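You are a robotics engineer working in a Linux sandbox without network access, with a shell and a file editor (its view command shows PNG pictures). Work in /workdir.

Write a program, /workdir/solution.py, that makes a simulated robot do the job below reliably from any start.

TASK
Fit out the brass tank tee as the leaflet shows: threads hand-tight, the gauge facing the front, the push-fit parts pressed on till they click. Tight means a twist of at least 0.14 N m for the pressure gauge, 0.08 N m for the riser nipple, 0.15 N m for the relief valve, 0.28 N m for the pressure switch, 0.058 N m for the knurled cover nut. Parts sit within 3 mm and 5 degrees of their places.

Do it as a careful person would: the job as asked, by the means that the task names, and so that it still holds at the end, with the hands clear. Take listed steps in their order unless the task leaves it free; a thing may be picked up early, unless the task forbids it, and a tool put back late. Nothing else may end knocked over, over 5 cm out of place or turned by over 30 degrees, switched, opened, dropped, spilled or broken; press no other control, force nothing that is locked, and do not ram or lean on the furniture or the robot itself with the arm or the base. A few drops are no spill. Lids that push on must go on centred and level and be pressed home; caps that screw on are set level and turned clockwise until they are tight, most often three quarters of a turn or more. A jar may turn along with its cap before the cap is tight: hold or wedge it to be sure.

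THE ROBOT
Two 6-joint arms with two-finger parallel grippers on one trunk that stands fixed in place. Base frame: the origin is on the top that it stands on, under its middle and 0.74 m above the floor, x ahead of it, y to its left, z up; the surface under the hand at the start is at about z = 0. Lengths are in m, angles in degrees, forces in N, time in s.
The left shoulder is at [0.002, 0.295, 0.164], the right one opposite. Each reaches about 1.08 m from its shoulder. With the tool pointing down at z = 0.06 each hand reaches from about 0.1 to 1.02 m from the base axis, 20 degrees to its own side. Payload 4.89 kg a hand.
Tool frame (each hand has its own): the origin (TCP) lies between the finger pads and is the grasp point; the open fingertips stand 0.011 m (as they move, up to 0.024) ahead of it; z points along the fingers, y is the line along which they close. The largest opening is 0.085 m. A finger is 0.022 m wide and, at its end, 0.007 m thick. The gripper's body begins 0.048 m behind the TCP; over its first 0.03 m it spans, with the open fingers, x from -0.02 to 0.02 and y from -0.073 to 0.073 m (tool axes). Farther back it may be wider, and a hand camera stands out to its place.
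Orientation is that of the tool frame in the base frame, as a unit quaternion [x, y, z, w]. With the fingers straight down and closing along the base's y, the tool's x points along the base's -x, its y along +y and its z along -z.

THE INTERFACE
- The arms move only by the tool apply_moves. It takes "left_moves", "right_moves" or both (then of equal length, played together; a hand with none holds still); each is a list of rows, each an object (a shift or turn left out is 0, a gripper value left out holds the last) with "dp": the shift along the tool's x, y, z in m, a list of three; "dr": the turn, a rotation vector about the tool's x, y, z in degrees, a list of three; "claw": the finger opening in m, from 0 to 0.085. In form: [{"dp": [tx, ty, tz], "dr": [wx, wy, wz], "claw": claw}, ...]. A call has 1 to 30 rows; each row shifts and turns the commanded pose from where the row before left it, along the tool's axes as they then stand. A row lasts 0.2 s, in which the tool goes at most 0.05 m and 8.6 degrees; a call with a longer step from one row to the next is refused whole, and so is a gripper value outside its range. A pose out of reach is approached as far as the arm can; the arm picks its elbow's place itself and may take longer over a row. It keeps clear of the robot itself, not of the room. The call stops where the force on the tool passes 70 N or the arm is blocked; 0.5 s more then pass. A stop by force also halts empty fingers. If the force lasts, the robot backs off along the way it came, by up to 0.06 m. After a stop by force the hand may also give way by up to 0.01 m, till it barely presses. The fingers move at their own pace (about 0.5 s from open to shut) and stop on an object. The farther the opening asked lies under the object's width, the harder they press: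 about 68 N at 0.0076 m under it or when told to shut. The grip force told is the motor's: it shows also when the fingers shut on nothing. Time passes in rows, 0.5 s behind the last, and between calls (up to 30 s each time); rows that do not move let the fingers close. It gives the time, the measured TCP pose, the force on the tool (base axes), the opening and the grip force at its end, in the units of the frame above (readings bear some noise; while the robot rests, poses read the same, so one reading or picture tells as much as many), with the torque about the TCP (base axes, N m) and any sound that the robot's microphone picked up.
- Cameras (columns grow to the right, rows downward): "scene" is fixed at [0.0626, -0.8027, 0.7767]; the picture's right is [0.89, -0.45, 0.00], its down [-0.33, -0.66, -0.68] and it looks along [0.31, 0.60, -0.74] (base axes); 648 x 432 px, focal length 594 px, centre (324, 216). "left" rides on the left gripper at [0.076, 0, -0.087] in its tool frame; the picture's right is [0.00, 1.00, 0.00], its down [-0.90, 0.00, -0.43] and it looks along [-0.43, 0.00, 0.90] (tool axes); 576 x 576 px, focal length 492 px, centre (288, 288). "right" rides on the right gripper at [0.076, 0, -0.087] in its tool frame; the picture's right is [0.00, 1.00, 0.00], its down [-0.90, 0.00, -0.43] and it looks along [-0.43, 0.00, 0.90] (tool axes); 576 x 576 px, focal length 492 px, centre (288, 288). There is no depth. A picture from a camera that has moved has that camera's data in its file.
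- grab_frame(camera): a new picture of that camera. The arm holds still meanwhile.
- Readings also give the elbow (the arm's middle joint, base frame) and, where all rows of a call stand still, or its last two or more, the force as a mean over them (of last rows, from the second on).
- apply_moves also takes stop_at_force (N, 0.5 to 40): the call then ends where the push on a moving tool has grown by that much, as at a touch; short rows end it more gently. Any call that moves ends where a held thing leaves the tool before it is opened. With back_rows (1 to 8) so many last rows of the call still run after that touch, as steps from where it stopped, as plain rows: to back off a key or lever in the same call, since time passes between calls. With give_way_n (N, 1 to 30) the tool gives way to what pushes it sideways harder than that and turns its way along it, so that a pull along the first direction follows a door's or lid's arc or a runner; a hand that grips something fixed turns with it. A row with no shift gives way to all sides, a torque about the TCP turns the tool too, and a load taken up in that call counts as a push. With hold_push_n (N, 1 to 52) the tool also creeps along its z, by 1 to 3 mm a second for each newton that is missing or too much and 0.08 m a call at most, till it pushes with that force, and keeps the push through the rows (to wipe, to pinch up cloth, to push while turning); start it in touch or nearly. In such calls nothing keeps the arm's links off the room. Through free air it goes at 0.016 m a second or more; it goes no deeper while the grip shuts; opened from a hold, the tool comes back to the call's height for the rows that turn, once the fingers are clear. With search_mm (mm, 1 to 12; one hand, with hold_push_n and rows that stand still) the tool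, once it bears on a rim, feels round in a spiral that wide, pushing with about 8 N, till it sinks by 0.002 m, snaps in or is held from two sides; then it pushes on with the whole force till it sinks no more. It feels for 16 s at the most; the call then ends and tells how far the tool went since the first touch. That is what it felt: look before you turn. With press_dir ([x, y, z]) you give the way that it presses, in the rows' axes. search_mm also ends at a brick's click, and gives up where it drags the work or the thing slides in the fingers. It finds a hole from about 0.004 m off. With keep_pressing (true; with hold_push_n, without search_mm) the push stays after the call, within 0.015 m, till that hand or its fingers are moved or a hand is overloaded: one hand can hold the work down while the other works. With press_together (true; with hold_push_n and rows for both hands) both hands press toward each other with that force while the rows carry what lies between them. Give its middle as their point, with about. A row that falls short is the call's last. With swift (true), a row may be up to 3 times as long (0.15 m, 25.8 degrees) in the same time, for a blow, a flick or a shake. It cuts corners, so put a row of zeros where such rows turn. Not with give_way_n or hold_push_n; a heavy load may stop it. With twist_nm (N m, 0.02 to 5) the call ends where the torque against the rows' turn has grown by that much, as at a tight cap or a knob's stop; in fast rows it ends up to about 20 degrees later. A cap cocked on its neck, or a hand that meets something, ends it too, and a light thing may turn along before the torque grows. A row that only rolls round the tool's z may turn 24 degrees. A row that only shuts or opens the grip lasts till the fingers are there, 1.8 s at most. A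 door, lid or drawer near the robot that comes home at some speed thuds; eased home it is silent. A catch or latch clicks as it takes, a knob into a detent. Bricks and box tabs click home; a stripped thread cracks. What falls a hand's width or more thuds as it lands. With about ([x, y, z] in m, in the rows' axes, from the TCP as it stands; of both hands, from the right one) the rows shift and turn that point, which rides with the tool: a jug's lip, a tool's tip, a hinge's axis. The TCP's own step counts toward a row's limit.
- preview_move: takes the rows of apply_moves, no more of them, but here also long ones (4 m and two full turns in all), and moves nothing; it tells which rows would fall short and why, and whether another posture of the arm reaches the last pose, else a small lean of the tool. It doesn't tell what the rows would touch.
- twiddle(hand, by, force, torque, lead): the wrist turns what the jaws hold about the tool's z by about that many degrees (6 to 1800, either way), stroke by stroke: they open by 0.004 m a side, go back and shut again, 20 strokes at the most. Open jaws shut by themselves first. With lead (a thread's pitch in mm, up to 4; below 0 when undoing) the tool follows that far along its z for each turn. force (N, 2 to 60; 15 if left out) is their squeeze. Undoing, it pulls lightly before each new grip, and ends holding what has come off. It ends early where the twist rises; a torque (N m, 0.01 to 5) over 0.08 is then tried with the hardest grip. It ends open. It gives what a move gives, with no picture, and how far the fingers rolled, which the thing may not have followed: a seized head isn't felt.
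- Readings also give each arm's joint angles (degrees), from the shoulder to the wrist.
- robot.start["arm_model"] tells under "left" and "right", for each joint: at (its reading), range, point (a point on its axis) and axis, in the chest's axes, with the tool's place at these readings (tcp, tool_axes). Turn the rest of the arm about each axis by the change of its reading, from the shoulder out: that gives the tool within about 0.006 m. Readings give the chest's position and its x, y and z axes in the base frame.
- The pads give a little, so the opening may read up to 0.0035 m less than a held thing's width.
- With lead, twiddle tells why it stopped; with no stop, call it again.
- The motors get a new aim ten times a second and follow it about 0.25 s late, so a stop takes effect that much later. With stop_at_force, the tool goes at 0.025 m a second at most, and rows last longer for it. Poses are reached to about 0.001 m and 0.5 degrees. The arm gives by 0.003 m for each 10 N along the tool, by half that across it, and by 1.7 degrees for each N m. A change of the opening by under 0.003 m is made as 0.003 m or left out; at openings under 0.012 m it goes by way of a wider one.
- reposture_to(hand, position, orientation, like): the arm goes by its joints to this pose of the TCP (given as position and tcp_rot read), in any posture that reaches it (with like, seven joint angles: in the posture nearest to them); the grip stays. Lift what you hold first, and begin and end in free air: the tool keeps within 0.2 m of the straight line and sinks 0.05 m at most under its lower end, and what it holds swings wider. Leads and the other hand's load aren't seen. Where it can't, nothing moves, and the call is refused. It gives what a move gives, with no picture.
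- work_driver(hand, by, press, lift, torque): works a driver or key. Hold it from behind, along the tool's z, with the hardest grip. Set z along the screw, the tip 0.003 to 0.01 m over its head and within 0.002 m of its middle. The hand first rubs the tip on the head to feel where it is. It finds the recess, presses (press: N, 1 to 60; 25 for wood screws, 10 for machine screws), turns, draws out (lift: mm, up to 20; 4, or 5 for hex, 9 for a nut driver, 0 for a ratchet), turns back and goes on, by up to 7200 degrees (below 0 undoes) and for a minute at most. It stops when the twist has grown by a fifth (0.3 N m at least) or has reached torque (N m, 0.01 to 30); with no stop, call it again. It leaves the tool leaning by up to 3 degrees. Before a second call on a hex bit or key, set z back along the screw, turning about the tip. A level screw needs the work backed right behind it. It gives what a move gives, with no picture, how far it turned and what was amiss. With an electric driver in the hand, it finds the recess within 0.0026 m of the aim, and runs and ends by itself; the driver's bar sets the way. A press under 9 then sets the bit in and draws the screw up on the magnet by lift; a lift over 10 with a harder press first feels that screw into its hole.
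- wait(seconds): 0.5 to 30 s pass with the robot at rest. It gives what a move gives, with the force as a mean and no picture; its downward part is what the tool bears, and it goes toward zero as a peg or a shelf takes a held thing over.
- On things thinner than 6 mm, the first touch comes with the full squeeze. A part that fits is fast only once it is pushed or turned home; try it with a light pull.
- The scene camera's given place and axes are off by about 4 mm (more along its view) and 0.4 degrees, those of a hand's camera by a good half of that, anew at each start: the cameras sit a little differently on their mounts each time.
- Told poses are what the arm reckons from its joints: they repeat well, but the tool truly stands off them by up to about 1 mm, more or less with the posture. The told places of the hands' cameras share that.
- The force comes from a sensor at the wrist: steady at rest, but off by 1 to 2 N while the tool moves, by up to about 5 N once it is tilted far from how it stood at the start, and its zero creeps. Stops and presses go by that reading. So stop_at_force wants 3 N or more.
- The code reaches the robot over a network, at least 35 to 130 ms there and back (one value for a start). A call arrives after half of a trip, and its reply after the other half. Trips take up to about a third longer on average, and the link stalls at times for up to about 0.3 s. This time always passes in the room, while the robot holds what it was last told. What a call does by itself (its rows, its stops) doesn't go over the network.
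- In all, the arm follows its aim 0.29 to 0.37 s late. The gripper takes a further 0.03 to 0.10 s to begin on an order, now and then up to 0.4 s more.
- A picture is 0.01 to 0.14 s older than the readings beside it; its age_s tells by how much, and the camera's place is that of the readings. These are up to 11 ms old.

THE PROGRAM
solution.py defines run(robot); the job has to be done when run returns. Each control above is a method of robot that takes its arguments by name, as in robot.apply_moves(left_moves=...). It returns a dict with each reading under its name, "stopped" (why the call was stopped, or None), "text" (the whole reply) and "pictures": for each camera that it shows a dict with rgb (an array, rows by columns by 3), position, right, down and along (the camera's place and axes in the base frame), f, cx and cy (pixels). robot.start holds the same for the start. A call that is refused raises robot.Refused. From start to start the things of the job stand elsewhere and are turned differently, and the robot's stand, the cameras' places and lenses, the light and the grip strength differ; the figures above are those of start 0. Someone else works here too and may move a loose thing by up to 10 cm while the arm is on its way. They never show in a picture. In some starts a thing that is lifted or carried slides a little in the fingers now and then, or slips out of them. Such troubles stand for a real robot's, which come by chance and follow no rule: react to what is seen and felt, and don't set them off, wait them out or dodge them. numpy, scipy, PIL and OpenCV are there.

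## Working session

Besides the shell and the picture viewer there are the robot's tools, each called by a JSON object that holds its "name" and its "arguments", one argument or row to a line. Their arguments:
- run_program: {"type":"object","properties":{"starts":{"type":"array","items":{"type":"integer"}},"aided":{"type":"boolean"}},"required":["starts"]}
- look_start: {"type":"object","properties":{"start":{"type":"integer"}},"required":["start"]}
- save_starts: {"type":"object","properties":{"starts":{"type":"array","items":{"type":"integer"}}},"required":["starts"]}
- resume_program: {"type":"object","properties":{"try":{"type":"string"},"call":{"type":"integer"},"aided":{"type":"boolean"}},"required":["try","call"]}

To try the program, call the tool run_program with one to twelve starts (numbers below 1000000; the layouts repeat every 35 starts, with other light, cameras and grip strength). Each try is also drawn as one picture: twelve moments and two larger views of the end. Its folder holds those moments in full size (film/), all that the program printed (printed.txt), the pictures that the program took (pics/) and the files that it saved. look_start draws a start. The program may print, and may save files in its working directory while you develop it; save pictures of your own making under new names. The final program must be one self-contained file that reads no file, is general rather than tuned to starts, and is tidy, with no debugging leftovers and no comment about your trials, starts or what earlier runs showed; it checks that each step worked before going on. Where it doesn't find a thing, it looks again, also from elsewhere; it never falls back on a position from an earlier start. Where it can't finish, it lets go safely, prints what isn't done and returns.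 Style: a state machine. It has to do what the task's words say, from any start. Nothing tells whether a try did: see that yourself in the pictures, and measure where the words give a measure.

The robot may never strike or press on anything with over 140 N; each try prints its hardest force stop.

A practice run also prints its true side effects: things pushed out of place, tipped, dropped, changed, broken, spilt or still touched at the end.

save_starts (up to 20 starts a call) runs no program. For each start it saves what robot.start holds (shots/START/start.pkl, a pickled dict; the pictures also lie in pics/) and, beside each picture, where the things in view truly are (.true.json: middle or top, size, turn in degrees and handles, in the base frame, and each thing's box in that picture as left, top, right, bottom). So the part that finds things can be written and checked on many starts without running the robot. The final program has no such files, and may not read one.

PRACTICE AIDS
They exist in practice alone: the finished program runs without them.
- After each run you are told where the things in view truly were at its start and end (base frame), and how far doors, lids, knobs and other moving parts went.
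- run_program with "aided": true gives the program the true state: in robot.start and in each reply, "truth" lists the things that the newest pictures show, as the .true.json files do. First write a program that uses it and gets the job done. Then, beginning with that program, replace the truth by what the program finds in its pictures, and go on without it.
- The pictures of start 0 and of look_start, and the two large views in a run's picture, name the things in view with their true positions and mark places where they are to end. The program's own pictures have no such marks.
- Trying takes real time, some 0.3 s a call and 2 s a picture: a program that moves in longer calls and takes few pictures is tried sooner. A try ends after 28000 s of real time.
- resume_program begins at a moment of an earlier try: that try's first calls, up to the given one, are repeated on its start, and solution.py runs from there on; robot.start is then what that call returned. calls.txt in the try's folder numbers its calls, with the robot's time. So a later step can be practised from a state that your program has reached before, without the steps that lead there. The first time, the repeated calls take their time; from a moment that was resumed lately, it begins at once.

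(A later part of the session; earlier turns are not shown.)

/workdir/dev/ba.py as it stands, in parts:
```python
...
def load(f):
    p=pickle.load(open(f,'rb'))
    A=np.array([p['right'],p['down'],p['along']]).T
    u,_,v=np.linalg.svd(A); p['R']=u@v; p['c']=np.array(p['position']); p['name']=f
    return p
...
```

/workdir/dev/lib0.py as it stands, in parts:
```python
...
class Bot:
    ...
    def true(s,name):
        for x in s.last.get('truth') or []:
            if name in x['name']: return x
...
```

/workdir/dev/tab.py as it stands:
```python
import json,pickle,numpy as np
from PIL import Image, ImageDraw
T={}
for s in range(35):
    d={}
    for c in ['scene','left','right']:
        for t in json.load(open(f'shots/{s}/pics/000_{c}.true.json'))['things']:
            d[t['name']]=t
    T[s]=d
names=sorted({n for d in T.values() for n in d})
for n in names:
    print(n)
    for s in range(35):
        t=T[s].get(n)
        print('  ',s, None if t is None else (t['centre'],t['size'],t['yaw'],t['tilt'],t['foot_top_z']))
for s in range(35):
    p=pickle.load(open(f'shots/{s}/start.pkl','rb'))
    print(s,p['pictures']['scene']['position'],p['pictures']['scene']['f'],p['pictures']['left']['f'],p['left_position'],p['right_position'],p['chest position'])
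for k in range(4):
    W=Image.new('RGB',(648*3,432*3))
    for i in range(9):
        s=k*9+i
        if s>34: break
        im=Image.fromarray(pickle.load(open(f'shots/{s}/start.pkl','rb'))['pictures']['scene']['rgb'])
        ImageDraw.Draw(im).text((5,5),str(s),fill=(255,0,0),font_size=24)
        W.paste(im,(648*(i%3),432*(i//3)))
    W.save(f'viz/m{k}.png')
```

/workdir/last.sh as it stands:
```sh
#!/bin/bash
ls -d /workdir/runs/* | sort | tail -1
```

```bash
cd /workdir; cat lg.sh; ./lg.sh | cut -c1-330; ls runs/013_start0; tail -5 runs/010_start0/calls.txt | cut -c1-300; ls -la runs
```

```text
#!/bin/bash
cat ${1:-$(/workdir/last.sh)}/log.txt | sed 's/the commanded pose.*//; s/stopped in row/row/; s/(left hand)//; s/(right hand)//; s/ \[\]$//; s/, /,/g' | cut -c1-${2:-260}
shut t=384.2 p=[0.4449,-0.3898,0.0455] yaw=22.3 F=[-0.2,-0.1,-0.1] M=[0.03,-0.03,0.01] w=0.0559 g=67.4 | [0.497,-0.492,0.008] y-83.0 t0 [0.0,0.016] | 
touch t=393.1 p=[0.3162,-0.16,0.2547] yaw=42.9 F=[-0.2,-0.6,0.0] M=[0.02,-0.02,0.0] w=0.0559 g=67.7 | [0.316,-0.16,0.232] y43.0 t0 [0.206,0.258] | row 6 : the force on the tool changed by as much as was asked; 
push t=394.8 p=[0.3164,-0.1598,0.2547] yaw=43.0 F=[-2.0,-2.0,7.4] M=[0.21,-0.06,0.04] w=0.0559 g=67.7 | [0.316,-0.16,0.232] y43.0 t0 [0.206,0.258] | 
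left t=397.4 p=[0.317,-0.1602,0.3264] yaw=43.0 F=[-0.2,-0.5,-0.1] M=[0.07,-0.03,0.01] w=0.0747 g=0.0 | [0.316,-0.16,0.232] y43.0 t0 [0.206,0.258] | 
shut t=404.7 p=[0.4977,-0.4926,0.0268] yaw=89.7 F=[-0.1,-0.1,0.4] M=[0.01,0.0,0.02] w=0.0 g=53.9 | [0.479,-0.575,0.008] y-80.0 t0 [0.0,0.016] | 
touch t=413.0 p=[0.3169,-0.1594,0.2821] yaw=90.2 F=[0.2,-0.1,1.1] M=[0.0,0.05,0.01] w=0.0 g=55.1 | [0.479,-0.575,0.008] y-80.0 t0 [0.0,0.016] | row 5 : the force on the tool changed by as much as was asked; 
push t=414.7 p=[0.317,-0.1594,0.2821] yaw=90.2 F=[-0.4,-0.4,5.6] M=[-0.05,0.05,0.02] w=0.0 g=57.4 | [0.479,-0.575,0.008] y-80.0 t0 [0.0,0.016] | 
stroke0 tot=234 t=420.2 p=[0.3175,-0.1591,0.2821] yaw=-144.4 F=[0.0,-0.1,3.1] M=[0.04,0.01,0.04] w=0.0 g=54.7 | [0.479,-0.575,0.008] y-80.0 t0 [0.0,0.016] | 
stroke1 tot=240 t=426.8 p=[0.3174,-0.1592,0.2821] yaw=150.6 F=[0.0,-0.7,1.0] M=[0.04,0.01,0.02] w=0.0 g=53.1 | [0.479,-0.575,0.008] y-80.0 t0 [0.0,0.016] | row 3 : the held thing left the tool; 
nut -80:-0.01 -80:0.00 -80:-0.01 -80:0.00 -80:0.00 -80:0.01 -80:-0.01 -80:-0.01 -80:0.02 -80:0.02 -80:0.00 -80:0.04 -80:0.02 -80:0.00 -80:0.01 -80:0.02 -80:0.02 -80:0.00 -80:0.02 -80:0.00 -80:0.00 -80:0.03 -80:-0.01 -80:-0.01
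end t=469.8 p=[0.3165,-0.1593,0.2821] yaw=114.7 F=[0.1,-0.3,0.2] M=[0.03,0.02,-0.01] w=0.0 g=54.5 | [0.479,-0.575,0.008] y-80.0 t0 [0.0,0.016] | 
shut t=483.7 p=[0.3518,0.2855,0.1223] yaw=5.0 F=[0.9,0.0,0.7] M=[-0.03,0.19,0.02] w=0.0 g=54.8 | [0.42,0.299,0.019] y95.0 t90 [-0.011,0.049] | 
turned t=487.6 p=[0.4275,0.29,0.1309] yaw=4.9 F=[-2.4,0.2,0.3] M=[0.02,-0.29,0.06] w=0.0 g=54.7 | [0.42,0.299,0.019] y95.0 t90 [-0.011,0.049] | 
down t=491.7 p=[0.4277,0.291,0.0615] yaw=5.2 F=[-2.4,0.2,0.5] M=[0.02,-0.31,0.06] w=0.0 g=54.8 | [0.42,0.299,0.019] y95.0 t90 [-0.011,0.049] | 
stands t=496.1 p=[0.4202,0.2898,0.1703] yaw=0.1 F=[0.0,0.1,0.1] M=[-0.02,0.04,0.02] w=0.0552 g=0.0 | [0.421,0.317,0.019] y93.0 t90 [-0.011,0.049] | 
c0.pkl
c0.png
c00.pkl
c00.png
c1.pkl
c1.png
c2.pkl
c2.png
c3.pkl
c3.png
calls.txt
film
film.png
log.txt
n0.pkl
n0.png
n00.pkl
n00.png
n1.pkl
n1.png
pics
printed.txt
solution.py
v0.pkl
v0.png
v00.pkl
v00.png
v1.pkl
v1.png
v2.pkl
v2.png
201 356.3 s apply_moves
202 358.0 s apply_moves
203 359.7 s apply_moves
204 361.4 s apply_moves
205 363.1 s apply_moves
total 68
drwxr-xr-x 17 agent agent 4096 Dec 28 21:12 .
drwxr-xr-x  8 agent agent 4096 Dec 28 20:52 ..
drwxr-xr-x  3 agent agent 4096 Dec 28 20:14 002_start1
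drwxr-xr-x  4 agent agent 4096 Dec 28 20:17 004_start0
drwxr-xr-x  4 agent agent 4096 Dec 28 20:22 005_start0
drwxr-xr-x  4 agent agent 4096 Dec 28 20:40 006_start0
drwxr-xr-x  3 agent agent 4096 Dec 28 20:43 007_start0
drwxr-xr-x  4 agent agent 4096 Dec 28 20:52 008_start0
drwxr-xr-x  4 agent agent 4096 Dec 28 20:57 009_start0
drwxr-xr-x  4 agent agent 4096 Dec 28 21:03 010_start0
drwxr-xr-x  4 agent agent 4096 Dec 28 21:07 011_start0
drwxr-xr-x  4 agent agent 4096 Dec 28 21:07 011_start1
drwxr-xr-x  4 agent agent 4096 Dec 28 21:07 011_start35
drwxr-xr-x  4 agent agent 4096 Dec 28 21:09 012_start0
drwxr-xr-x  4 agent agent 4096 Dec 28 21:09 012_start2
drwxr-xr-x  4 agent agent 4096 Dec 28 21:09 012_start35
drwxr-xr-x  4 agent agent 4096 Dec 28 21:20 013_start0
```

View /workdir/runs/013_start0/film.png

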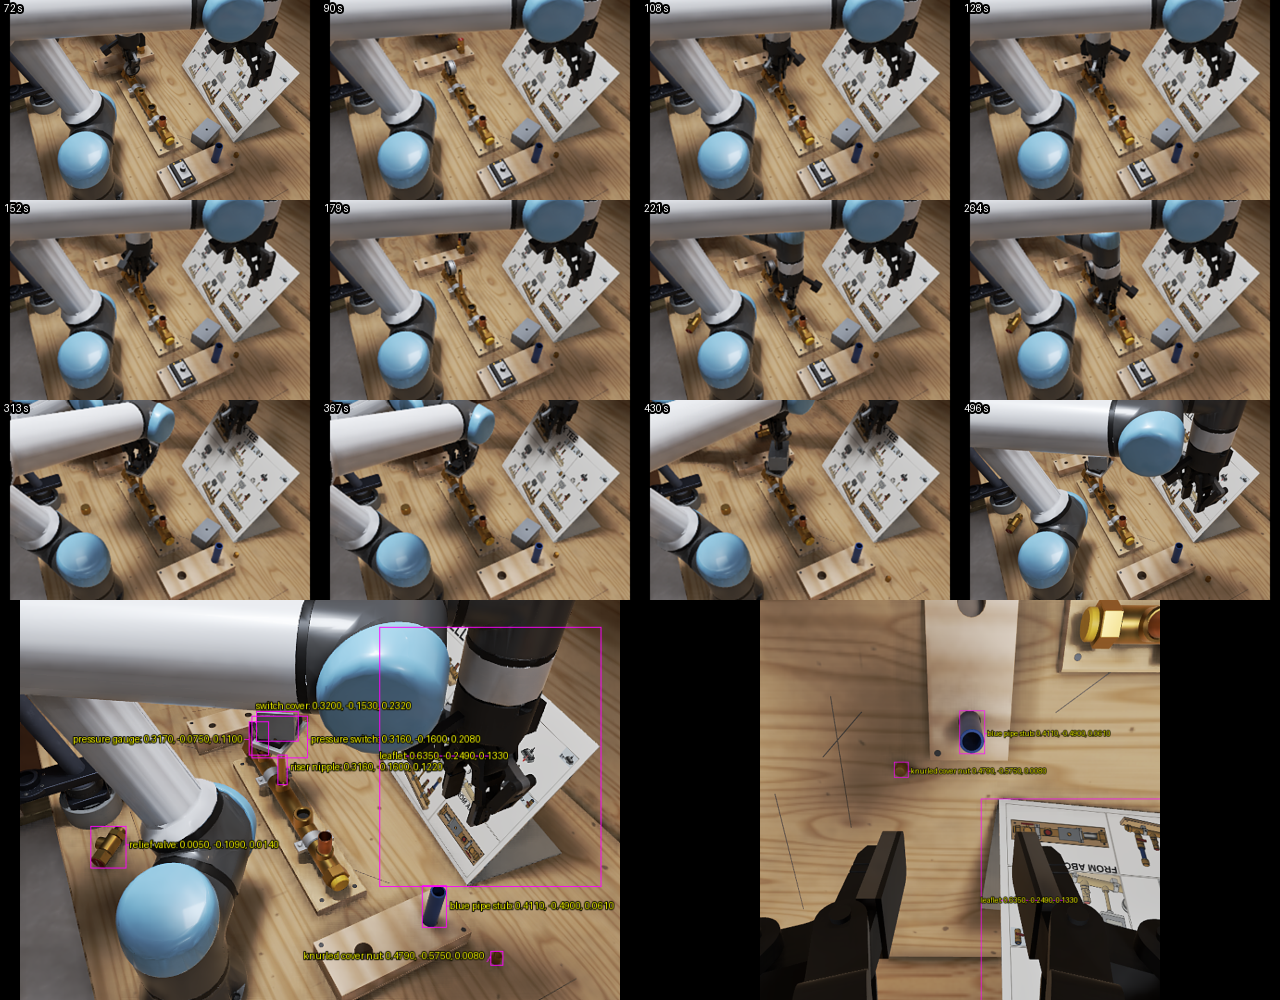

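```bash
cd /workdir; ls runs/011_start0 runs/011_start35 runs/012_start2 runs/010_start0; echo; cat runs/011_start0/printed.txt | head -20; cat runs/012_start2/solution.py | tail -30; ./lg.sh runs/010_start0 200 | tail -20; cat last.sh
```

```text
runs/010_start0:
calls.txt
film
film.png
log.txt
n0.pkl
n0.png
n1.pkl
n1.png
pics
printed.txt
r0.pkl
r0.png
r1.pkl
r1.png
s0.pkl
s0.png
s00.pkl
s00.png
s1.pkl
s1.png
s2.pkl
s2.png
solution.py

runs/011_start0:
calls.txt
film
film.png
g1.pkl
g1.png
log.txt
pics
printed.txt
r1.pkl
r1.png
solution.py

runs/011_start35:
calls.txt
film
film.png
g1.pkl
g1.png
log.txt
pics
printed.txt
r1.pkl
r1.png
solution.py

runs/012_start2:
calls.txt
film
film.png
g1.pkl
g1.png
log.txt
pics
printed.txt
solution.py

short left [ 0.317 -0.245  0.28 ] [ 0.3149 -0.245   0.2814] None
        s.rel(h,[{'dr':[0,0,-back/6]}]*6); out=[]
        for i in range(n):
            s.rel(h,[{'dr':[0,0,step/2]}]*2+[{}]*3); t=s.true(name)
            out.append(f"{t['yaw']:.0f}{'/%.0f'%s.true(also)['yaw'] if also else ''}:{s.tz(h):.2f}")
            if abs(s.tz(h))>top: break
        LOG.write(name+' '+' '.join(out)+'\n'); s.info(h,'end',name)
    def exact(s,h,p,R,tol=0.0003,n=4,**k):
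        es=[]
        for i in range(n):
            s.go(h,p,R,**k); q,Q=s.pose(h); e=q-p; a=Rot.from_matrix(R.T@Q).as_rotvec(degrees=True); es.append((np.round(e*1000,1).tolist(),round(np.linalg.norm(a),2)))
            if np.linalg.norm(e[:2])<tol: break
        LOG.write(f'exact {es}\n')
def run(robot):
    b=Bot(robot); h='left'
    g=[x for x in robot.start['truth'] if 'relief' in x['name']][0]['centre']
    o=np.array([round((g[0]-0.423)/0.05)*0.05,round((g[1]-0.09)/0.05)*0.05,0]); P=lambda *a:np.array(a)+o
    b.go('right',[0.45,-0.45,0.37],DOWN)
    b.go(h,[0.35,0.2,0.37],DOWN)
    R=rz(90)@DOWN
    b.exact(h,P(0.2668,0.09,0.2),R,claw=0.05)
    b.exact(h,P(0.2668,0.09,0.09),R); b.claw(h,0.0); b.info(h,'shut','gauge')
    b.go(h,P(0.2668,0.09,0.17),R); R=rz(50)@DOWN
    b.exact(h,P(0.3168,-0.075,0.17),R); b.look(h,'g1')
    b.exact(h,P(0.3168,-0.075,0.145),R)
    b.go(h,P(0.3168,-0.075,0.12),R,step=0.002,stop_at_force=4); b.info(h,'touch','gauge')
    b.rel(h,[{}]*4,hold_push_n=6); b.info(h,'push','gauge')
    b.turn(h,-40,8,hold_push_n=6); b.info(h,'rev','gauge')
    b.screw(h,'gauge',180,0.07,0,0.12,fine=0,n=9); b.curve(h,'gauge',12)
    b.claw(h,0.04)
    p,R=b.pose(h); b.go(h,[p[0],p[1],0.26],R); b.turn(h,b.j7(h)-30)
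shut t=179.9 p=[0.427,0.0899,0.1085] yaw=0.1 F=[-0.6,-0.2,0.5] M=[-0.01,-0.07,0.02] w=0.0248 g=67.7 | [0.423,0.09,0.067] y-90.0 t0 [0.029,0.104] | 
up t=182.5 p=[0.4271,0.0899,0.2801] yaw=-0.3 F=[-0.6,0.2,-2.3] M=[-0.01,-0.07,0.0] w=0.0248 g=67.4 | [0.423,0.09,0.238] y-90.0 t0 [0.201,0.276] | 
touch t=189.0 p=[0.3176,-0.2448,0.1591] yaw=69.8 F=[-0.3,0.1,-0.2] M=[0.0,-0.03,0.04] w=0.0248 g=67.6 | [0.316,-0.249,0.117] y-20.0 t1 [0.08,0.155] | row 7 : the force on the tool changed by as much a
stroke0 tot=296 t=194.7 p=[0.3155,-0.2437,0.1552] yaw=134.0 F=[-6.8,6.1,4.9] M=[-0.11,0.3,0.05] w=0.0248 g=67.8 | [0.318,-0.247,0.113] y44.0 t0 [0.076,0.151] | 
stroke1 tot=596 t=207.4 p=[0.3165,-0.2448,0.152] yaw=134.4 F=[-4.4,0.0,4.3] M=[0.08,-0.06,0.05] w=0.0248 g=68.3 | [0.319,-0.244,0.112] y104.0 t0 [0.074,0.149] | 
stroke2 tot=896 t=219.0 p=[0.316,-0.2442,0.148] yaw=134.1 F=[-6.2,1.4,5.1] M=[0.15,0.2,0.03] w=0.0269 g=68.6 | [0.317,-0.242,0.11] y165.0 t0 [0.073,0.148] | 
stroke3 tot=1104 t=229.4 p=[0.3161,-0.2447,0.1451] yaw=-135.0 F=[-0.2,-0.2,0.5] M=[0.01,0.03,-0.17] w=0.0269 g=68.2 | [0.314,-0.247,0.109] y-44.0 t0 [0.072,0.147] | row 20 : the torque grew by the amo
relief -27:0.03 -30:0.08 -32:0.07 -35:0.11 -38:0.15 -41:0.19 -44:0.21 -47:0.26 -50:0.27 -53:0.31 -56:0.26 -57:0.58 -57:0.55 -57:0.80
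end t=255.2 p=[0.3162,-0.2445,0.145] yaw=-155.0 F=[-0.1,0.1,0.1] M=[-0.03,-0.04,0.8] w=0.0269 g=67.4 | [0.314,-0.246,0.109] y-57.0 t0 [0.072,0.147] | 
shut t=269.0 p=[0.2967,-0.4896,0.0698] yaw=90.2 F=[0.1,0.3,-0.1] M=[-0.07,0.1,0.0] w=0.046 g=67.1 | [0.297,-0.49,0.064] y-90.0 t0 [0.02,0.108] | 
up t=271.9 p=[0.2966,-0.4895,0.2602] yaw=90.2 F=[0.4,-0.5,-3.3] M=[0.07,0.05,-0.01] w=0.046 g=67.5 | [0.296,-0.49,0.254] y-90.0 t0 [0.21,0.299] | 
touch t=277.6 p=[0.3174,-0.1602,0.2221] yaw=90.2 F=[-0.1,0.0,-2.5] M=[0.04,0.12,0.03] w=0.046 g=67.2 | [0.317,-0.16,0.216] y-90.0 t0 [0.172,0.26] | row 7 : the force on the tool changed by as much as 
stroke0 tot=235 t=282.4 p=[0.3162,-0.1602,0.2177] yaw=-144.7 F=[-3.9,1.8,2.6] M=[0.0,0.12,0.07] w=0.046 g=67.3 | [0.316,-0.16,0.212] y35.0 t0 [0.168,0.256] | 
stroke1 tot=415 t=293.5 p=[0.3157,-0.1603,0.2171] yaw=-144.3 F=[-6.0,-0.6,3.7] M=[-0.23,0.25,0.06] w=0.046 g=68.1 | [0.316,-0.16,0.211] y-144.0 t0 [0.167,0.255] | 
stroke2 tot=595 t=304.9 p=[0.3158,-0.1602,0.2163] yaw=-143.9 F=[-4.3,1.3,2.8] M=[-0.23,0.15,0.05] w=0.046 g=67.7 | [0.316,-0.16,0.21] y36.0 t0 [0.166,0.254] | 
stroke3 tot=775 t=316.2 p=[0.3164,-0.16,0.2155] yaw=-143.9 F=[-3.9,0.6,5.2] M=[0.14,0.32,0.06] w=0.046 g=66.8 | [0.316,-0.16,0.21] y-144.0 t0 [0.166,0.254] | 
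stroke4 tot=955 t=327.8 p=[0.3161,-0.1601,0.2147] yaw=-144.3 F=[-4.3,1.6,5.1] M=[-0.06,0.1,0.05] w=0.046 g=67.4 | [0.316,-0.16,0.209] y36.0 t0 [0.165,0.253] | 
stroke5 tot=1113 t=338.9 p=[0.316,-0.1599,0.2146] yaw=-122.1 F=[-0.7,1.3,0.3] M=[-0.01,0.04,-0.12] w=0.046 g=67.8 | [0.316,-0.16,0.208] y-122.0 t0 [0.164,0.252] | row 16 : the torque grew by the amoun
pressure switch -104/-70:0.03 -107/-73:0.04 -110/-76:0.06 -113/-79:0.05 -116/-82:0.10 -119/-85:0.12 -122/-88:0.10 -125/-91:0.16 -128/-94:0.17 -131/-97:0.16 -133/-98:0.52 -136/-98:0.51 -137/-98:1.40
end t=363.1 p=[0.3159,-0.1597,0.2145] yaw=-137.7 F=[0.9,-1.7,-0.3] M=[0.05,0.06,1.4] w=0.046 g=67.1 | [0.316,-0.16,0.208] y-137.0 t0 [0.164,0.252] | 
#!/bin/bash
ls -d /workdir/runs/* | sort | tail -1
```

View /workdir/runs/010_start0/film.png

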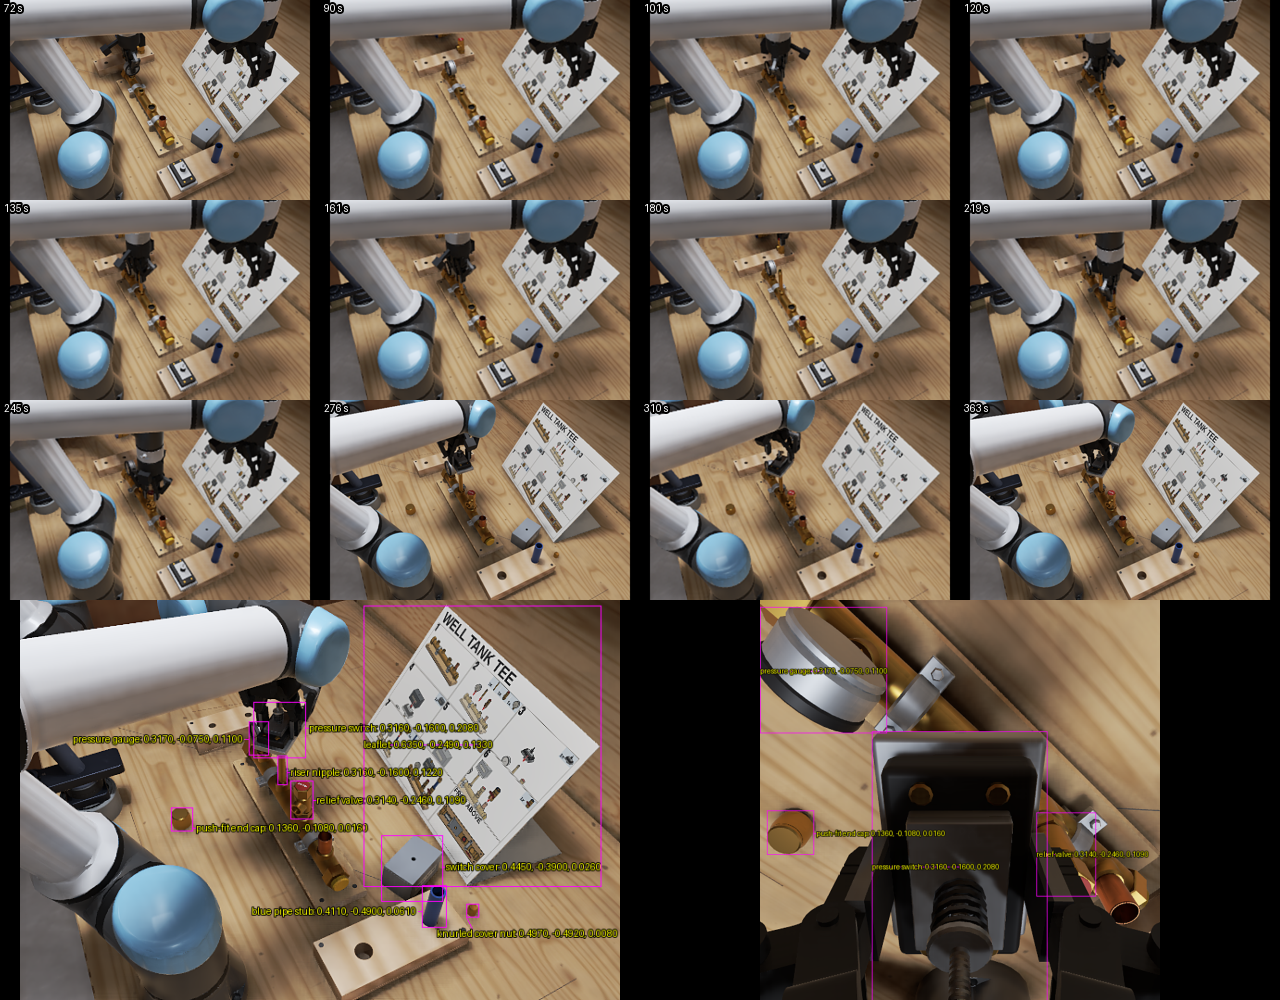

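```bash
cd /workdir; D=runs/013_start0; python3 dev/mont.py $D/c00.png $D/c0.png $D/c1.png $D/c2.png $D/c3.png $D/n00.png $D/n1.png $D/v00.png $D/v2.png -r -c 3 -s 0.7 -o viz/m.png; cat dev/mont.py | head -30; ./lg.sh runs/011_start0 200; ./lg.sh runs/012_start2 200
```

```text
import sys
from PIL import Image, ImageDraw
def mont(files,out,cols=3,scale=1.0,rot=False,crop=None):
    ims=[]
    for f in files:
        im=Image.open(f).convert('RGB')
        if crop: im=im.crop(crop)
        if rot: im=im.rotate(180)
        if scale!=1: im=im.resize((int(im.width*scale),int(im.height*scale)),Image.LANCZOS)
        ImageDraw.Draw(im).text((3,3),f[-28:],fill=(255,0,0),font_size=14)
        ims.append(im)
    w=max(i.width for i in ims);h=max(i.height for i in ims)
    W=Image.new('RGB',(w*min(cols,len(ims)),h*((len(ims)+cols-1)//cols)))
    for k,i in enumerate(ims): W.paste(i,(w*(k%cols),h*(k//cols)))
    W.save(out)
if __name__=='__main__':
    import argparse
    a=argparse.ArgumentParser(); a.add_argument('files',nargs='+'); a.add_argument('-o',default='viz/m.png'); a.add_argument('-c',type=int,default=3); a.add_argument('-s',type=float,default=1); a.add_argument('-r',action='store_true'); a.add_argument('--crop',type=int,nargs=4)
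    a=a.parse_args(); mont(a.files,a.o,a.c,a.s,a.r,a.crop)
touch t=14.5 p=[0.3162,-0.0753,0.1381] yaw=40.2 F=[-3.5,-1.1,-1.3] M=[-0.06,0.04,0.03] w=0.0228 g=67.8 | [0.317,-0.075,0.115] y-140.0 t0 [0.077,0.153] | row 6 : the force on the tool changed by as muc
stroke0 tot=257 t=20.0 p=[0.3172,-0.0746,0.136] yaw=143.5 F=[-1.2,-0.2,2.5] M=[-0.01,-0.04,0.06] w=0.0228 g=67.1 | [0.316,-0.074,0.113] y-37.0 t0 [0.075,0.151] | 
stroke1 tot=436 t=29.3 p=[0.3154,-0.0748,0.1343] yaw=143.6 F=[-7.2,2.0,4.2] M=[0.06,0.18,0.04] w=0.0228 g=68.0 | [0.316,-0.075,0.112] y144.0 t0 [0.074,0.15] | 
stroke2 tot=616 t=39.1 p=[0.3158,-0.0737,0.1326] yaw=143.4 F=[-6.0,5.2,5.7] M=[0.01,0.0,0.04] w=0.0228 g=67.4 | [0.316,-0.074,0.111] y-37.0 t0 [0.073,0.15] | 
stroke3 tot=796 t=49.0 p=[0.3151,-0.0744,0.1312] yaw=143.6 F=[-7.4,1.0,3.9] M=[0.09,0.16,0.03] w=0.0228 g=67.2 | [0.316,-0.075,0.111] y144.0 t0 [0.073,0.149] | 
stroke4 tot=976 t=58.5 p=[0.3157,-0.0737,0.1289] yaw=143.5 F=[-6.3,4.1,6.3] M=[0.16,0.11,0.03] w=0.0228 g=67.8 | [0.316,-0.074,0.11] y-37.0 t0 [0.072,0.148] | 
stroke5 tot=1079 t=67.3 p=[0.3158,-0.0756,0.1273] yaw=-140.7 F=[-0.1,-0.4,0.6] M=[0.02,-0.01,-0.13] w=0.0228 g=67.6 | [0.316,-0.075,0.11] y-141.0 t0 [0.072,0.148] | row 11 : the torque grew by the amo
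gauge -131:0.09 -134:0.12 -137:0.15 -140:0.17 -143:0.20 -146:0.24 -149:0.27 -151:0.26 -155:0.27 -155:1.49
end t=86.3 p=[0.3157,-0.0754,0.1273] yaw=-155.4 F=[-1.0,-0.4,0.2] M=[-0.01,-0.07,1.49] w=0.0232 g=68.1 | [0.316,-0.075,0.11] y-155.0 t0 [0.072,0.148] | 
touch t=103.9 p=[0.3181,-0.2445,0.1601] yaw=-0.1 F=[-0.1,0.0,-2.2] M=[-0.07,-0.08,0.04] w=0.0248 g=66.8 | [0.313,-0.245,0.115] y-90.0 t0 [0.077,0.152] | row 6 : the force on the tool changed by as muc
stroke0 tot=225 t=108.4 p=[0.3153,-0.2434,0.159] yaw=134.4 F=[-9.1,8.5,3.8] M=[0.09,-0.1,0.04] w=0.0248 g=67.2 | [0.318,-0.247,0.113] y44.0 t0 [0.076,0.151] | 
stroke1 tot=526 t=120.7 p=[0.3163,-0.2445,0.1558] yaw=133.8 F=[-3.6,-0.9,3.9] M=[0.25,0.23,0.05] w=0.0248 g=68.3 | [0.319,-0.244,0.112] y104.0 t0 [0.074,0.149] | 
stroke2 tot=825 t=133.5 p=[0.3162,-0.2442,0.1517] yaw=134.5 F=[-6.3,1.2,4.9] M=[0.24,0.22,0.07] w=0.0248 g=67.4 | [0.317,-0.242,0.11] y164.0 t0 [0.073,0.148] | 
stroke3 tot=1061 t=144.7 p=[0.3161,-0.2445,0.1496] yaw=-162.1 F=[-0.3,-0.4,0.3] M=[0.05,-0.02,-0.13] w=0.0248 g=67.4 | [0.314,-0.246,0.109] y-72.0 t0 [0.072,0.147] | row 23 : the torque grew by the am
relief -62:0.06 -65:0.08 -68:0.09 -71:0.16 -74:0.16 -77:0.17 -80:0.19 -83:0.22 -86:0.27 -88:0.27 -90:0.82
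end t=165.4 p=[0.3164,-0.2445,0.1495] yaw=179.3 F=[-0.3,-1.2,0.1] M=[0.15,0.13,0.82] w=0.0253 g=67.9 | [0.313,-0.245,0.109] y-90.0 t0 [0.072,0.147] | 
exact [([-0.5,0.6,0.3],np.float64(0.49)),([0.2,-0.6,0.5],np.float64(0.26)),([-0.6,0.4,-0.4],np.float64(0.26)),([0.5,0.2,0.6],np.float64(0.26))]
exact [([-0.9,-0.2,-0.6],np.float64(0.26)),([0.4,-0.2,0.6],np.float64(0.32)),([0.3,-0.3,-0.3],np.float64(0.11)),([0.3,0.6,-0.5],np.float64(0.11))]
shut t=15.4 p=[0.217,0.1906,0.0896] yaw=90.0 F=[-0.2,-0.1,0.4] M=[0.03,0.03,0.02] w=0.0228 g=66.2 | [0.217,0.19,0.067] y-90.0 t0 [0.029,0.105] | 
exact [([-0.1,-0.9,0.0],np.float64(0.2)),([-0.1,0.7,0.0],np.float64(0.15)),([-0.6,-0.4,0.2],np.float64(0.23)),([0.6,0.5,-0.1],np.float64(0.43))]
exact [([0.1,-0.1,0.3],np.float64(0.46))]
touch t=24.4 p=[0.2675,0.0251,0.1368] yaw=49.9 F=[0.4,0.0,0.2] M=[-0.01,-0.1,0.02] w=0.0228 g=66.5 | [0.266,0.025,0.114] y-130.0 t0 [0.076,0.152] | row 7 : the force on the tool changed by as much as 
push t=26.0 p=[0.2675,0.0251,0.1367] yaw=49.9 F=[-1.1,1.1,5.6] M=[0.03,-0.07,0.02] w=0.0228 g=66.4 | [0.266,0.025,0.114] y-130.0 t0 [0.076,0.152] | 
rev t=27.7 p=[0.2662,0.0235,0.135] yaw=82.1 F=[1.9,-2.6,1.6] M=[0.01,0.06,-4.27] w=0.038 g=66.6 | [0.266,0.025,0.114] y-127.0 t0 [0.076,0.152] | 
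stroke0 tot=287 t=34.2 p=[0.2658,0.0255,0.1345] yaw=155.0 F=[-3.8,0.7,4.3] M=[-0.01,-0.08,0.04] w=0.0228 g=66.4 | [0.266,0.025,0.113] y-25.0 t0 [0.075,0.151] | 
stroke1 tot=475 t=44.0 p=[0.2661,0.0242,0.1326] yaw=147.2 F=[-5.3,-1.5,5.4] M=[-0.2,0.01,0.04] w=0.0228 g=66.3 | [0.266,0.025,0.112] y147.0 t0 [0.074,0.15] | 
stroke2 tot=655 t=53.3 p=[0.2665,0.0251,0.1308] yaw=147.0 F=[-3.7,1.0,3.1] M=[0.03,-0.05,0.05] w=0.0228 g=66.4 | [0.266,0.025,0.111] y-33.0 t0 [0.073,0.149] | 
stroke3 tot=835 t=63.0 p=[0.2658,0.0244,0.1288] yaw=147.1 F=[-4.1,-3.5,2.6] M=[0.07,-0.02,0.05] w=0.0228 g=66.6 | [0.266,0.025,0.111] y147.0 t0 [0.073,0.149] | 
stroke4 tot=1015 t=72.6 p=[0.2663,0.025,0.1266] yaw=147.0 F=[-3.6,1.2,3.3] M=[-0.02,-0.02,0.05] w=0.0228 g=66.6 | [0.266,0.025,0.11] y-33.0 t0 [0.072,0.148] | 
stroke5 tot=1096 t=80.7 p=[0.2668,0.024,0.1249] yaw=-114.3 F=[-0.1,-0.2,0.6] M=[0.01,-0.07,-0.15] w=0.0228 g=67.2 | [0.266,0.025,0.11] y-114.0 t0 [0.072,0.148] | row 9 : the torque grew by the amount 
gauge -105:0.07 -108:0.10 -111:0.14 -114:0.14 -117:0.18 -120:0.22 -123:0.22 -126:0.24 -129:0.25 -130:0.89
end t=99.9 p=[0.2667,0.0239,0.1249] yaw=-130.4 F=[-1.0,-0.3,0.1] M=[0.01,-0.07,0.89] w=0.0228 g=66.6 | [0.266,0.025,0.11] y-130.0 t0 [0.072,0.148] | 
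```

View /workdir/viz/m.png

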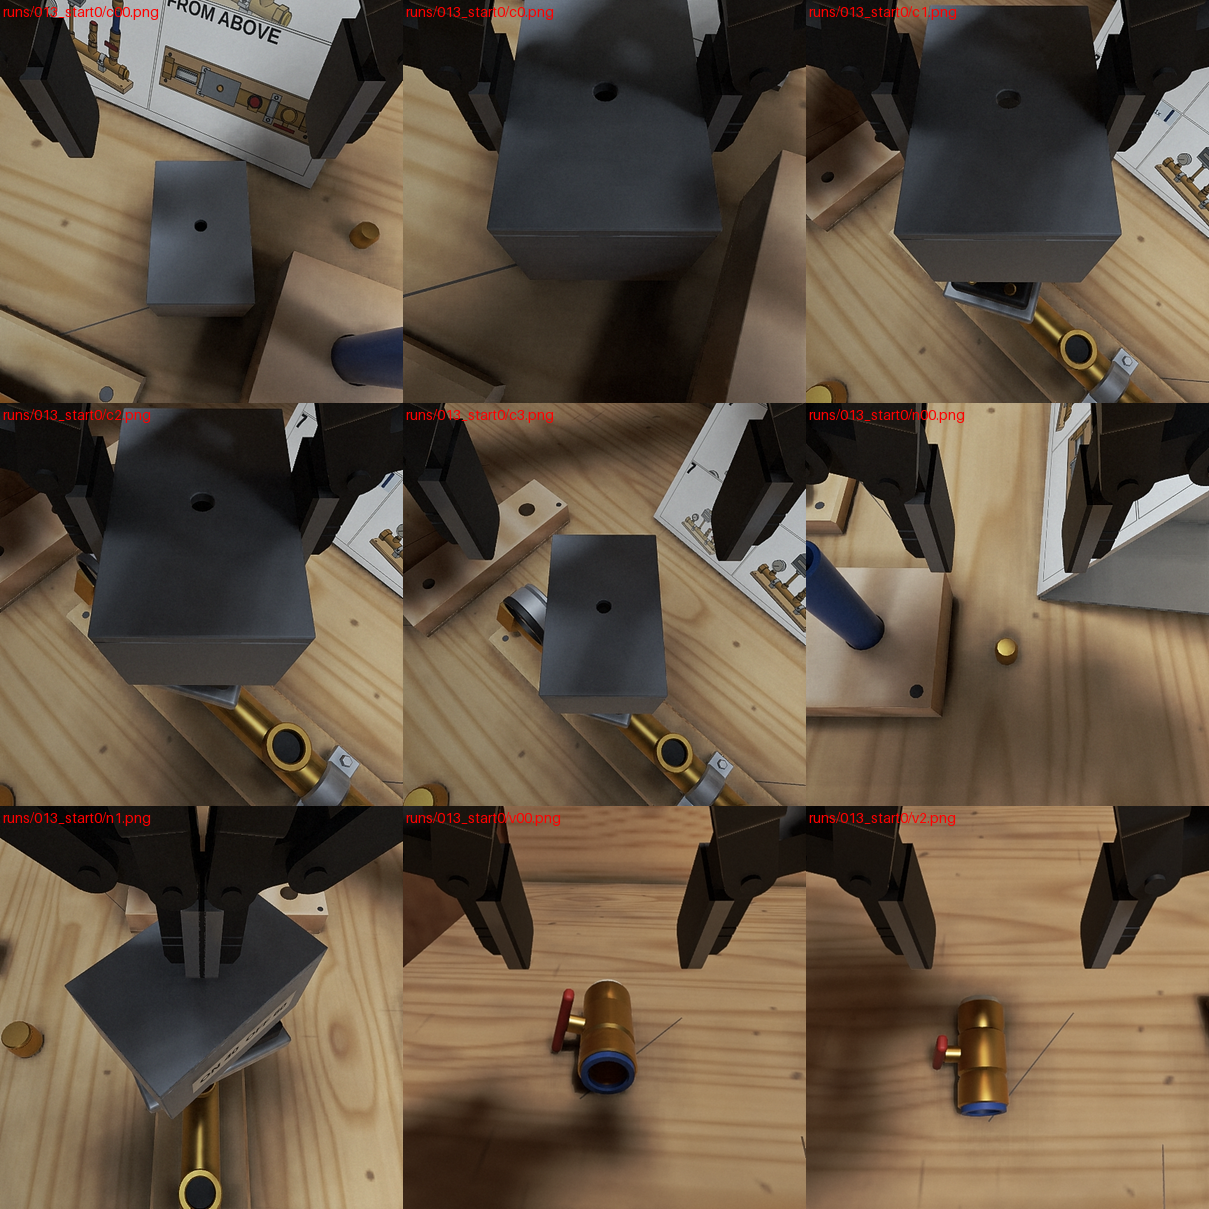

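```bash
cd /workdir; cat > /tmp/a.py <<'E'
import pickle, json, glob, numpy as np
np.set_printoptions(precision=4, suppress=True, linewidth=160)
s=pickle.load(open('shots/0/start.pkl','rb'))
print([k for k in s])
print(json.dumps(s['arm_model'])[:2600])
for i in (1,7,20):
    s=pickle.load(open(f'shots/{i}/start.pkl','rb')); print(s['chest position'],s['chest axes'], s['left_position'],s['right_position'], s['pictures']['left']['f'], s['pictures']['right']['f'])
E
python3 /tmp/a.py; python3 dev/tab.py 2>&1 | cut -c1-220 | head -40
```

```text
['stopped', 'text', 't', 'left_position', 'left_tcp_rot', 'left_ft_force', 'left_moment', 'left_grip_width', 'left_grasp_force', 'left_joint angles', 'left_elbow', 'right_position', 'right_tcp_rot', 'right_ft_force', 'right_moment', 'right_grip_width', 'right_grasp_force', 'right_joint angles', 'right_elbow', 'chest position', 'chest axes', 'pictures', 'arm_model']
{"left": {"at": [24.65, 16.58, 0.0, 67.67, 84.19, 89.99, 24.77], "range": [[-170.0, 170.0], [-95.0, 112.0], [0.0, 0.0], [2.0, 164.0], [-66.0, 273.0], [-170.0, 170.0], [-175.0, 175.0]], "point": [[0.06, 0.42, 0.0], [0.0024, 0.2946, 0.0], [0.0024, 0.2946, 0.0], [0.1673, 0.363, 0.4074], [0.5218, 0.2004, 0.4466], [0.4688, 0.0849, 0.4466], [0.5596, 0.0433, 0.3465]], "axis": [[0.0, 0.0, -1.0], [0.4171, 0.9089, 0.0], [0.0, 0.0, 0.0], [0.4171, 0.9089, 0.0], [-0.4171, -0.9089, 0.0], [0.9089, -0.4171, -0.001], [0.001, -0.0003, 1.0]], "slides": [false, false, false, false, false, false, false], "tcp": [0.5595, 0.0433, 0.2045], "tool_axes": [[-1.0, -0.0021, 0.001], [-0.0021, 1.0, 0.0003], [-0.001, 0.0003, -1.0]]}, "right": {"at": [-26.96, -20.91, 0.0, 102.11, 81.21, 90.0, -26.99], "range": [[-170.0, 170.0], [-95.0, 112.0], [0.0, 0.0], [2.0, 164.0], [-66.0, 273.0], [-170.0, 170.0], [-175.0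, 175.0]], "point": [[0.06, -0.42, 0.0], [0.1226, -0.297, 0.0], [0.1226, -0.297, 0.0], [-0.072, -0.345, 0.397], [0.2732, -0.5206, 0.457], [0.3308, -0.4074, 0.457], [0.42, -0.4528, 0.3571]], "axis": [[0.0, 0.0, 1.0], [0.4534, 0.8913, 0.0], [0.0, 0.0, 0.0], [0.4534, 0.8913, 0.0], [-0.4534, -0.8913, 0.0], [-0.8913, 0.4534, -0.0002], [0.0002, -0.0001, -1.0]], "slides": [false, false, false, false, false, false, false], "tcp": [0.42, -0.4528, 0.215], "tool_axes": [[-1.0, -0.0004, -0.0002], [-0.0004, 1.0, -0.0001], [0.0002, -0.0001, -1.0]]}}
[0.0, 0.0, 0.1641] [[1.0, 0.0004, 0.0], [-0.0004, 1.0, 0.0], [0.0, 0.0, 1.0]] [0.5272, 0.1915, 0.3197] [0.542, -0.3316, 0.3337] 492.0 492.0
[-0.0, -0.0001, 0.164] [[1.0, 0.0, 0.0], [0.0, 1.0, 0.0], [0.0, 0.0, 1.0]] [0.6487, 0.252, 0.2881] [0.4924, -0.269, 0.3048] 492.0 492.0
[0.0001, 0.0001, 0.1639] [[1.0, 0.0004, 0.0], [-0.0004, 1.0, 0.0], [0.0, 0.0, 1.0]] [0.3885, -0.0148, 0.3445] [0.4178, -0.4486, 0.288] 492.0 492.0
blue pipe stub
   0 ([0.411, -0.49, 0.061], [0.022, 0.022, 0.11], -90.0, 0, [0.006, 0.116])
   1 ([0.411, -0.34, 0.061], [0.022, 0.022, 0.11], -90.0, 0, [0.006, 0.116])
   2 ([0.361, -0.39, 0.061], [0.022, 0.022, 0.11], -90.0, 0, [0.006, 0.116])
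   3 ([0.361, -0.39, 0.061], [0.022, 0.022, 0.11], -90.0, 0, [0.006, 0.116])
   4 ([0.411, -0.44, 0.061], [0.022, 0.022, 0.11], -90.0, 0, [0.006, 0.116])
   5 ([0.361, -0.49, 0.061], [0.022, 0.022, 0.11], -90.0, 0, [0.006, 0.116])
   6 ([0.411, -0.49, 0.061], [0.022, 0.022, 0.11], -90.0, 0, [0.006, 0.116])
   7 ([0.411, -0.34, 0.061], [0.022, 0.022, 0.11], -90.0, 0, [0.006, 0.116])
   8 ([0.361, -0.39, 0.061], [0.022, 0.022, 0.11], -90.0, 0, [0.006, 0.116])
   9 ([0.411, -0.39, 0.061], [0.022, 0.022, 0.11], -90.0, 0, [0.006, 0.116])
   10 ([0.411, -0.44, 0.061], [0.022, 0.022, 0.11], -90.0, 0, [0.006, 0.116])
   11 ([0.411, -0.34, 0.061], [0.022, 0.022, 0.11], -90.0, 0, [0.006, 0.116])
   12 ([0.411, -0.39, 0.061], [0.022, 0.022, 0.11], -90.0, 0, [0.006, 0.116])
   13 ([0.411, -0.44, 0.061], [0.022, 0.022, 0.11], -90.0, 0, [0.006, 0.116])
   14 ([0.361, -0.49, 0.061], [0.022, 0.022, 0.11], -90.0, 0, [0.006, 0.116])
   15 ([0.411, -0.34, 0.061], [0.022, 0.022, 0.11], -90.0, 0, [0.006, 0.116])
   16 ([0.411, -0.44, 0.061], [0.022, 0.022, 0.11], -90.0, 0, [0.006, 0.116])
   17 ([0.411, -0.34, 0.061], [0.022, 0.022, 0.11], -90.0, 0, [0.006, 0.116])
   18 ([0.361, -0.49, 0.061], [0.022, 0.022, 0.11], -90.0, 0, [0.006, 0.116])
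   19 ([0.411, -0.44, 0.061], [0.022, 0.022, 0.11], -90.0, 0, [0.006, 0.116])
   20 ([0.361, -0.39, 0.061], [0.022, 0.022, 0.11], -90.0, 0, [0.006, 0.116])
   21 ([0.411, -0.34, 0.061], [0.022, 0.022, 0.11], -90.0, 0, [0.006, 0.116])
   22 ([0.411, -0.34, 0.061], [0.022, 0.022, 0.11], -90.0, 0, [0.006, 0.116])
   23 ([0.411, -0.39, 0.061], [0.022, 0.022, 0.11], -90.0, 0, [0.006, 0.116])
   24 ([0.411, -0.44, 0.061], [0.022, 0.022, 0.11], -90.0, 0, [0.006, 0.116])
   25 ([0.411, -0.34, 0.061], [0.022, 0.022, 0.11], -90.0, 0, [0.006, 0.116])
   26 ([0.361, -0.39, 0.061], [0.022, 0.022, 0.11], -90.0, 0, [0.006, 0.116])
   27 ([0.411, -0.49, 0.061], [0.022, 0.022, 0.11], -90.0, 0, [0.006, 0.116])
   28 ([0.361, -0.39, 0.061], [0.022, 0.022, 0.11], -90.0, 0, [0.006, 0.116])
   29 ([0.411, -0.44, 0.061], [0.022, 0.022, 0.11], -90.0, 0, [0.006, 0.116])
   30 ([0.361, -0.39, 0.061], [0.022, 0.022, 0.11], -90.0, 0, [0.006, 0.116])
   31 ([0.361, -0.39, 0.061], [0.022, 0.022, 0.11], -90.0, 0, [0.006, 0.116])
   32 ([0.411, -0.44, 0.061], [0.022, 0.022, 0.11], -90.0, 0, [0.006, 0.116])
   33 ([0.411, -0.34, 0.061], [0.022, 0.022, 0.11], -90.0, 0, [0.006, 0.116])
   34 ([0.411, -0.34, 0.061], [0.022, 0.022, 0.11], -90.0, 0, [0.006, 0.116])
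knurled cover nut
   0 ([0.497, -0.492, 0.008], [0.016, 0.016, 0.016], -83.0, 0, [0.0, 0.016])
   1 ([0.438, -0.264, 0.008], [0.016, 0.016, 0.016], -61.0, 0, [0.0, 0.016])
   2 ([0.34, -0.52, 0.008], [0.016, 0.016, 0.016], 102.0, 0, [0.0, 0.016])
```

```bash
cd /workdir; cat > dev/plotlay.py <<'E'
import json,glob,pickle,numpy as np
from PIL import Image, ImageDraw
def things(i):
    out={}
    for f in glob.glob(f'shots/{i}/pics/*.true.json'):
        d=json.load(open(f)); 
        for t in (d['things'] if isinstance(d,dict) else d): out[t['name']]=t
    return out
if __name__=='__main__':
    for i in range(35):
        T=things(i); g=lambda k:next((t for n,t in T.items() if k in n),None)
        p=g('blue pipe')['centre']; dx,dy=p[0]-.411,p[1]+.49
        f=lambda k:('%5.2f,%5.2f,%4.0f'%(g(k)['centre'][0],g(k)['centre'][1],g(k)['yaw']) if g(k) else '      ----      ')
        print('%2d %5.2f %4.2f'%(i,dx,dy),'cov',f('switch cover'),'nut',f('nut'),'val',f('ball'),'cap',f('end cap'),'leaf',f('leaflet'))
E
python3 dev/plotlay.py
```

```text
 0  0.00 0.00 cov  0.45,-0.39,  22 nut  0.50,-0.49, -83 val  0.42, 0.30,  95 cap       ----       leaf  0.64,-0.25, -95
 1  0.00 0.15 cov  0.37,-0.48, -74 nut  0.44,-0.26, -61 val  0.55, 0.22,-117 cap  0.42, 0.01,  33 leaf  0.58,-0.14, -92
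 2 -0.05 0.10 cov       ----       nut  0.34,-0.52, 102 val  0.12, 0.04, 169 cap  0.29, 0.31, -51 leaf  0.60,-0.07, -74
 3 -0.05 0.10 cov  0.36,-0.56, 104 nut  0.29,-0.57, -20 val  0.43, 0.10,  14 cap  0.27, 0.30, -54 leaf  0.57,-0.22, -72
 4  0.00 0.05 cov  0.18,-0.36, 130 nut       ----       val  0.14, 0.26,  77 cap  0.09,-0.08,  59 leaf  0.52,-0.12, -86
 5 -0.05 0.00 cov  0.50,-0.59, 156 nut  0.04,-0.54,-178 val  0.11,-0.01,-155 cap  0.34, 0.17, 136 leaf  0.50,-0.22, -99
 6  0.00 0.00 cov       ----       nut       ----       val  0.17, 0.06, -55 cap  0.34, 0.23, 112 leaf  0.56,-0.20,-110
 7  0.00 0.15 cov  0.41,-0.52,-149 nut       ----       val  0.54, 0.23, -96 cap  0.55, 0.16,-118 leaf  0.60,-0.13, -84
 8 -0.05 0.10 cov  0.39,-0.23,  63 nut  0.24,-0.47,-122 val  0.43, 0.23, -90 cap  0.33, 0.31,  97 leaf  0.57,-0.19, -85
 9  0.00 0.10 cov  0.49,-0.53,-117 nut  0.19,-0.31,-122 val  0.39, 0.10,-162 cap  0.09, 0.01,  22 leaf  0.57,-0.09, -94
10  0.00 0.05 cov  0.25,-0.59, 145 nut       ----       val  0.41, 0.33, 167 cap  0.21,-0.15, 120 leaf  0.55,-0.14, -94
11  0.00 0.15 cov  0.53,-0.47,   4 nut       ----       val  0.48, 0.46,  60 cap  0.20, 0.04,  14 leaf  0.64,-0.02, -97
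12  0.00 0.10 cov  0.54,-0.43,-162 nut  0.48,-0.30,  82 val  0.01, 0.18, 175 cap  0.19, 0.11, 170 leaf  0.65,-0.11, -77
13  0.00 0.05 cov  0.43,-0.55,-174 nut  0.21,-0.29, 160 val  0.19, 0.32,  85 cap       ----       leaf  0.56,-0.14, -71
14 -0.05 0.00 cov  0.14,-0.63,-166 nut  0.38,-0.57, 179 val  0.34,-0.07, 170 cap  0.17,-0.18,-165 leaf  0.57,-0.29, -90
15  0.00 0.15 cov  0.52,-0.41,-126 nut  0.44,-0.51, -23 val  0.37, 0.38, 170 cap  0.21, 0.14,  46 leaf  0.63,-0.12, -92
16  0.00 0.05 cov  0.42,-0.62,  49 nut  0.40,-0.29,-137 val  0.45, 0.04,  49 cap  0.22, 0.23, -20 leaf  0.59,-0.26, -88
17  0.00 0.15 cov  0.20,-0.30,  92 nut       ----       val  0.23, 0.16, -40 cap  0.49, 0.37,  47 leaf  0.52,-0.04, -92
18 -0.05 0.00 cov  0.38,-0.32,-110 nut       ----       val  0.19, 0.29,  68 cap  0.31, 0.17,  57 leaf  0.58,-0.29, -87
19  0.00 0.05 cov  0.30,-0.58,-139 nut  0.42,-0.24, -71 val  0.17, 0.03,-165 cap  0.16, 0.19, 144 leaf  0.63,-0.09, -97
20 -0.05 0.10 cov  0.37,-0.52,  28 nut  0.17,-0.30, -82 val       ----       cap       ----       leaf  0.56,-0.19, -72
21  0.00 0.15 cov  0.14,-0.21,  72 nut  0.46,-0.24,-111 val  0.57, 0.31, -37 cap  0.57, 0.20,-176 leaf  0.62,-0.10, -96
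22  0.00 0.15 cov  0.20,-0.17, -84 nut       ----       val  0.39, 0.08, 148 cap  0.43, 0.13, -17 leaf  0.64,-0.02, -95
23  0.00 0.10 cov  0.11,-0.24, -61 nut  0.20,-0.22, -54 val  0.48, 0.28, -38 cap       ----       leaf  0.63,-0.21,-104
24  0.00 0.05 cov  0.23,-0.57,  14 nut  0.18,-0.31,  16 val  0.12, 0.17, 147 cap  0.43,-0.13, -39 leaf  0.63,-0.19, -91
25  0.00 0.15 cov  0.46,-0.51,   7 nut  0.17,-0.41, 101 val  0.36, 0.51,  75 cap  0.13, 0.17,-130 leaf  0.57,-0.04,-103
26 -0.05 0.10 cov       ----       nut  0.36,-0.50, 113 val  0.49, 0.33, -25 cap  0.45, 0.28,   1 leaf  0.51,-0.13, -80
27  0.00 0.00 cov  0.33,-0.67,-114 nut       ----       val  0.42, 0.32,  23 cap  0.18, 0.01, 109 leaf  0.61,-0.10, -92
28 -0.05 0.10 cov  0.00,-0.28, 166 nut       ----       val  0.33, 0.28, -11 cap  0.38, 0.29,  10 leaf  0.57, 0.01, -87
29  0.00 0.05 cov  0.41,-0.31,  68 nut  0.47,-0.59,   0 val  0.48, 0.00,  15 cap  0.41, 0.07,  81 leaf  0.61,-0.17, -87
30 -0.05 0.10 cov  0.23,-0.57, -97 nut       ----       val -0.01, 0.15, 148 cap  0.39, 0.10,  -9 leaf  0.58,-0.00,-100
31 -0.05 0.10 cov  0.36,-0.58, 119 nut  0.37,-0.31,  22 val  0.37, 0.28, -22 cap  0.15,-0.08,  71 leaf  0.55,-0.07, -82
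32  0.00 0.05 cov  0.18,-0.19,  -5 nut  0.40,-0.23, 121 val       ----       cap  0.54, 0.14, 157 leaf  0.58,-0.15,-101
33  0.00 0.15 cov  0.10,-0.17, 178 nut  0.22,-0.43,  97 val  0.35, 0.45,  95 cap  0.12, 0.09, 151 leaf  0.63, 0.03, -94
34  0.00 0.15 cov  0.45,-0.45,  38 nut  0.22,-0.18,  20 val  0.47, 0.03, -23 cap       ----       leaf  0.64,-0.04, -82
```

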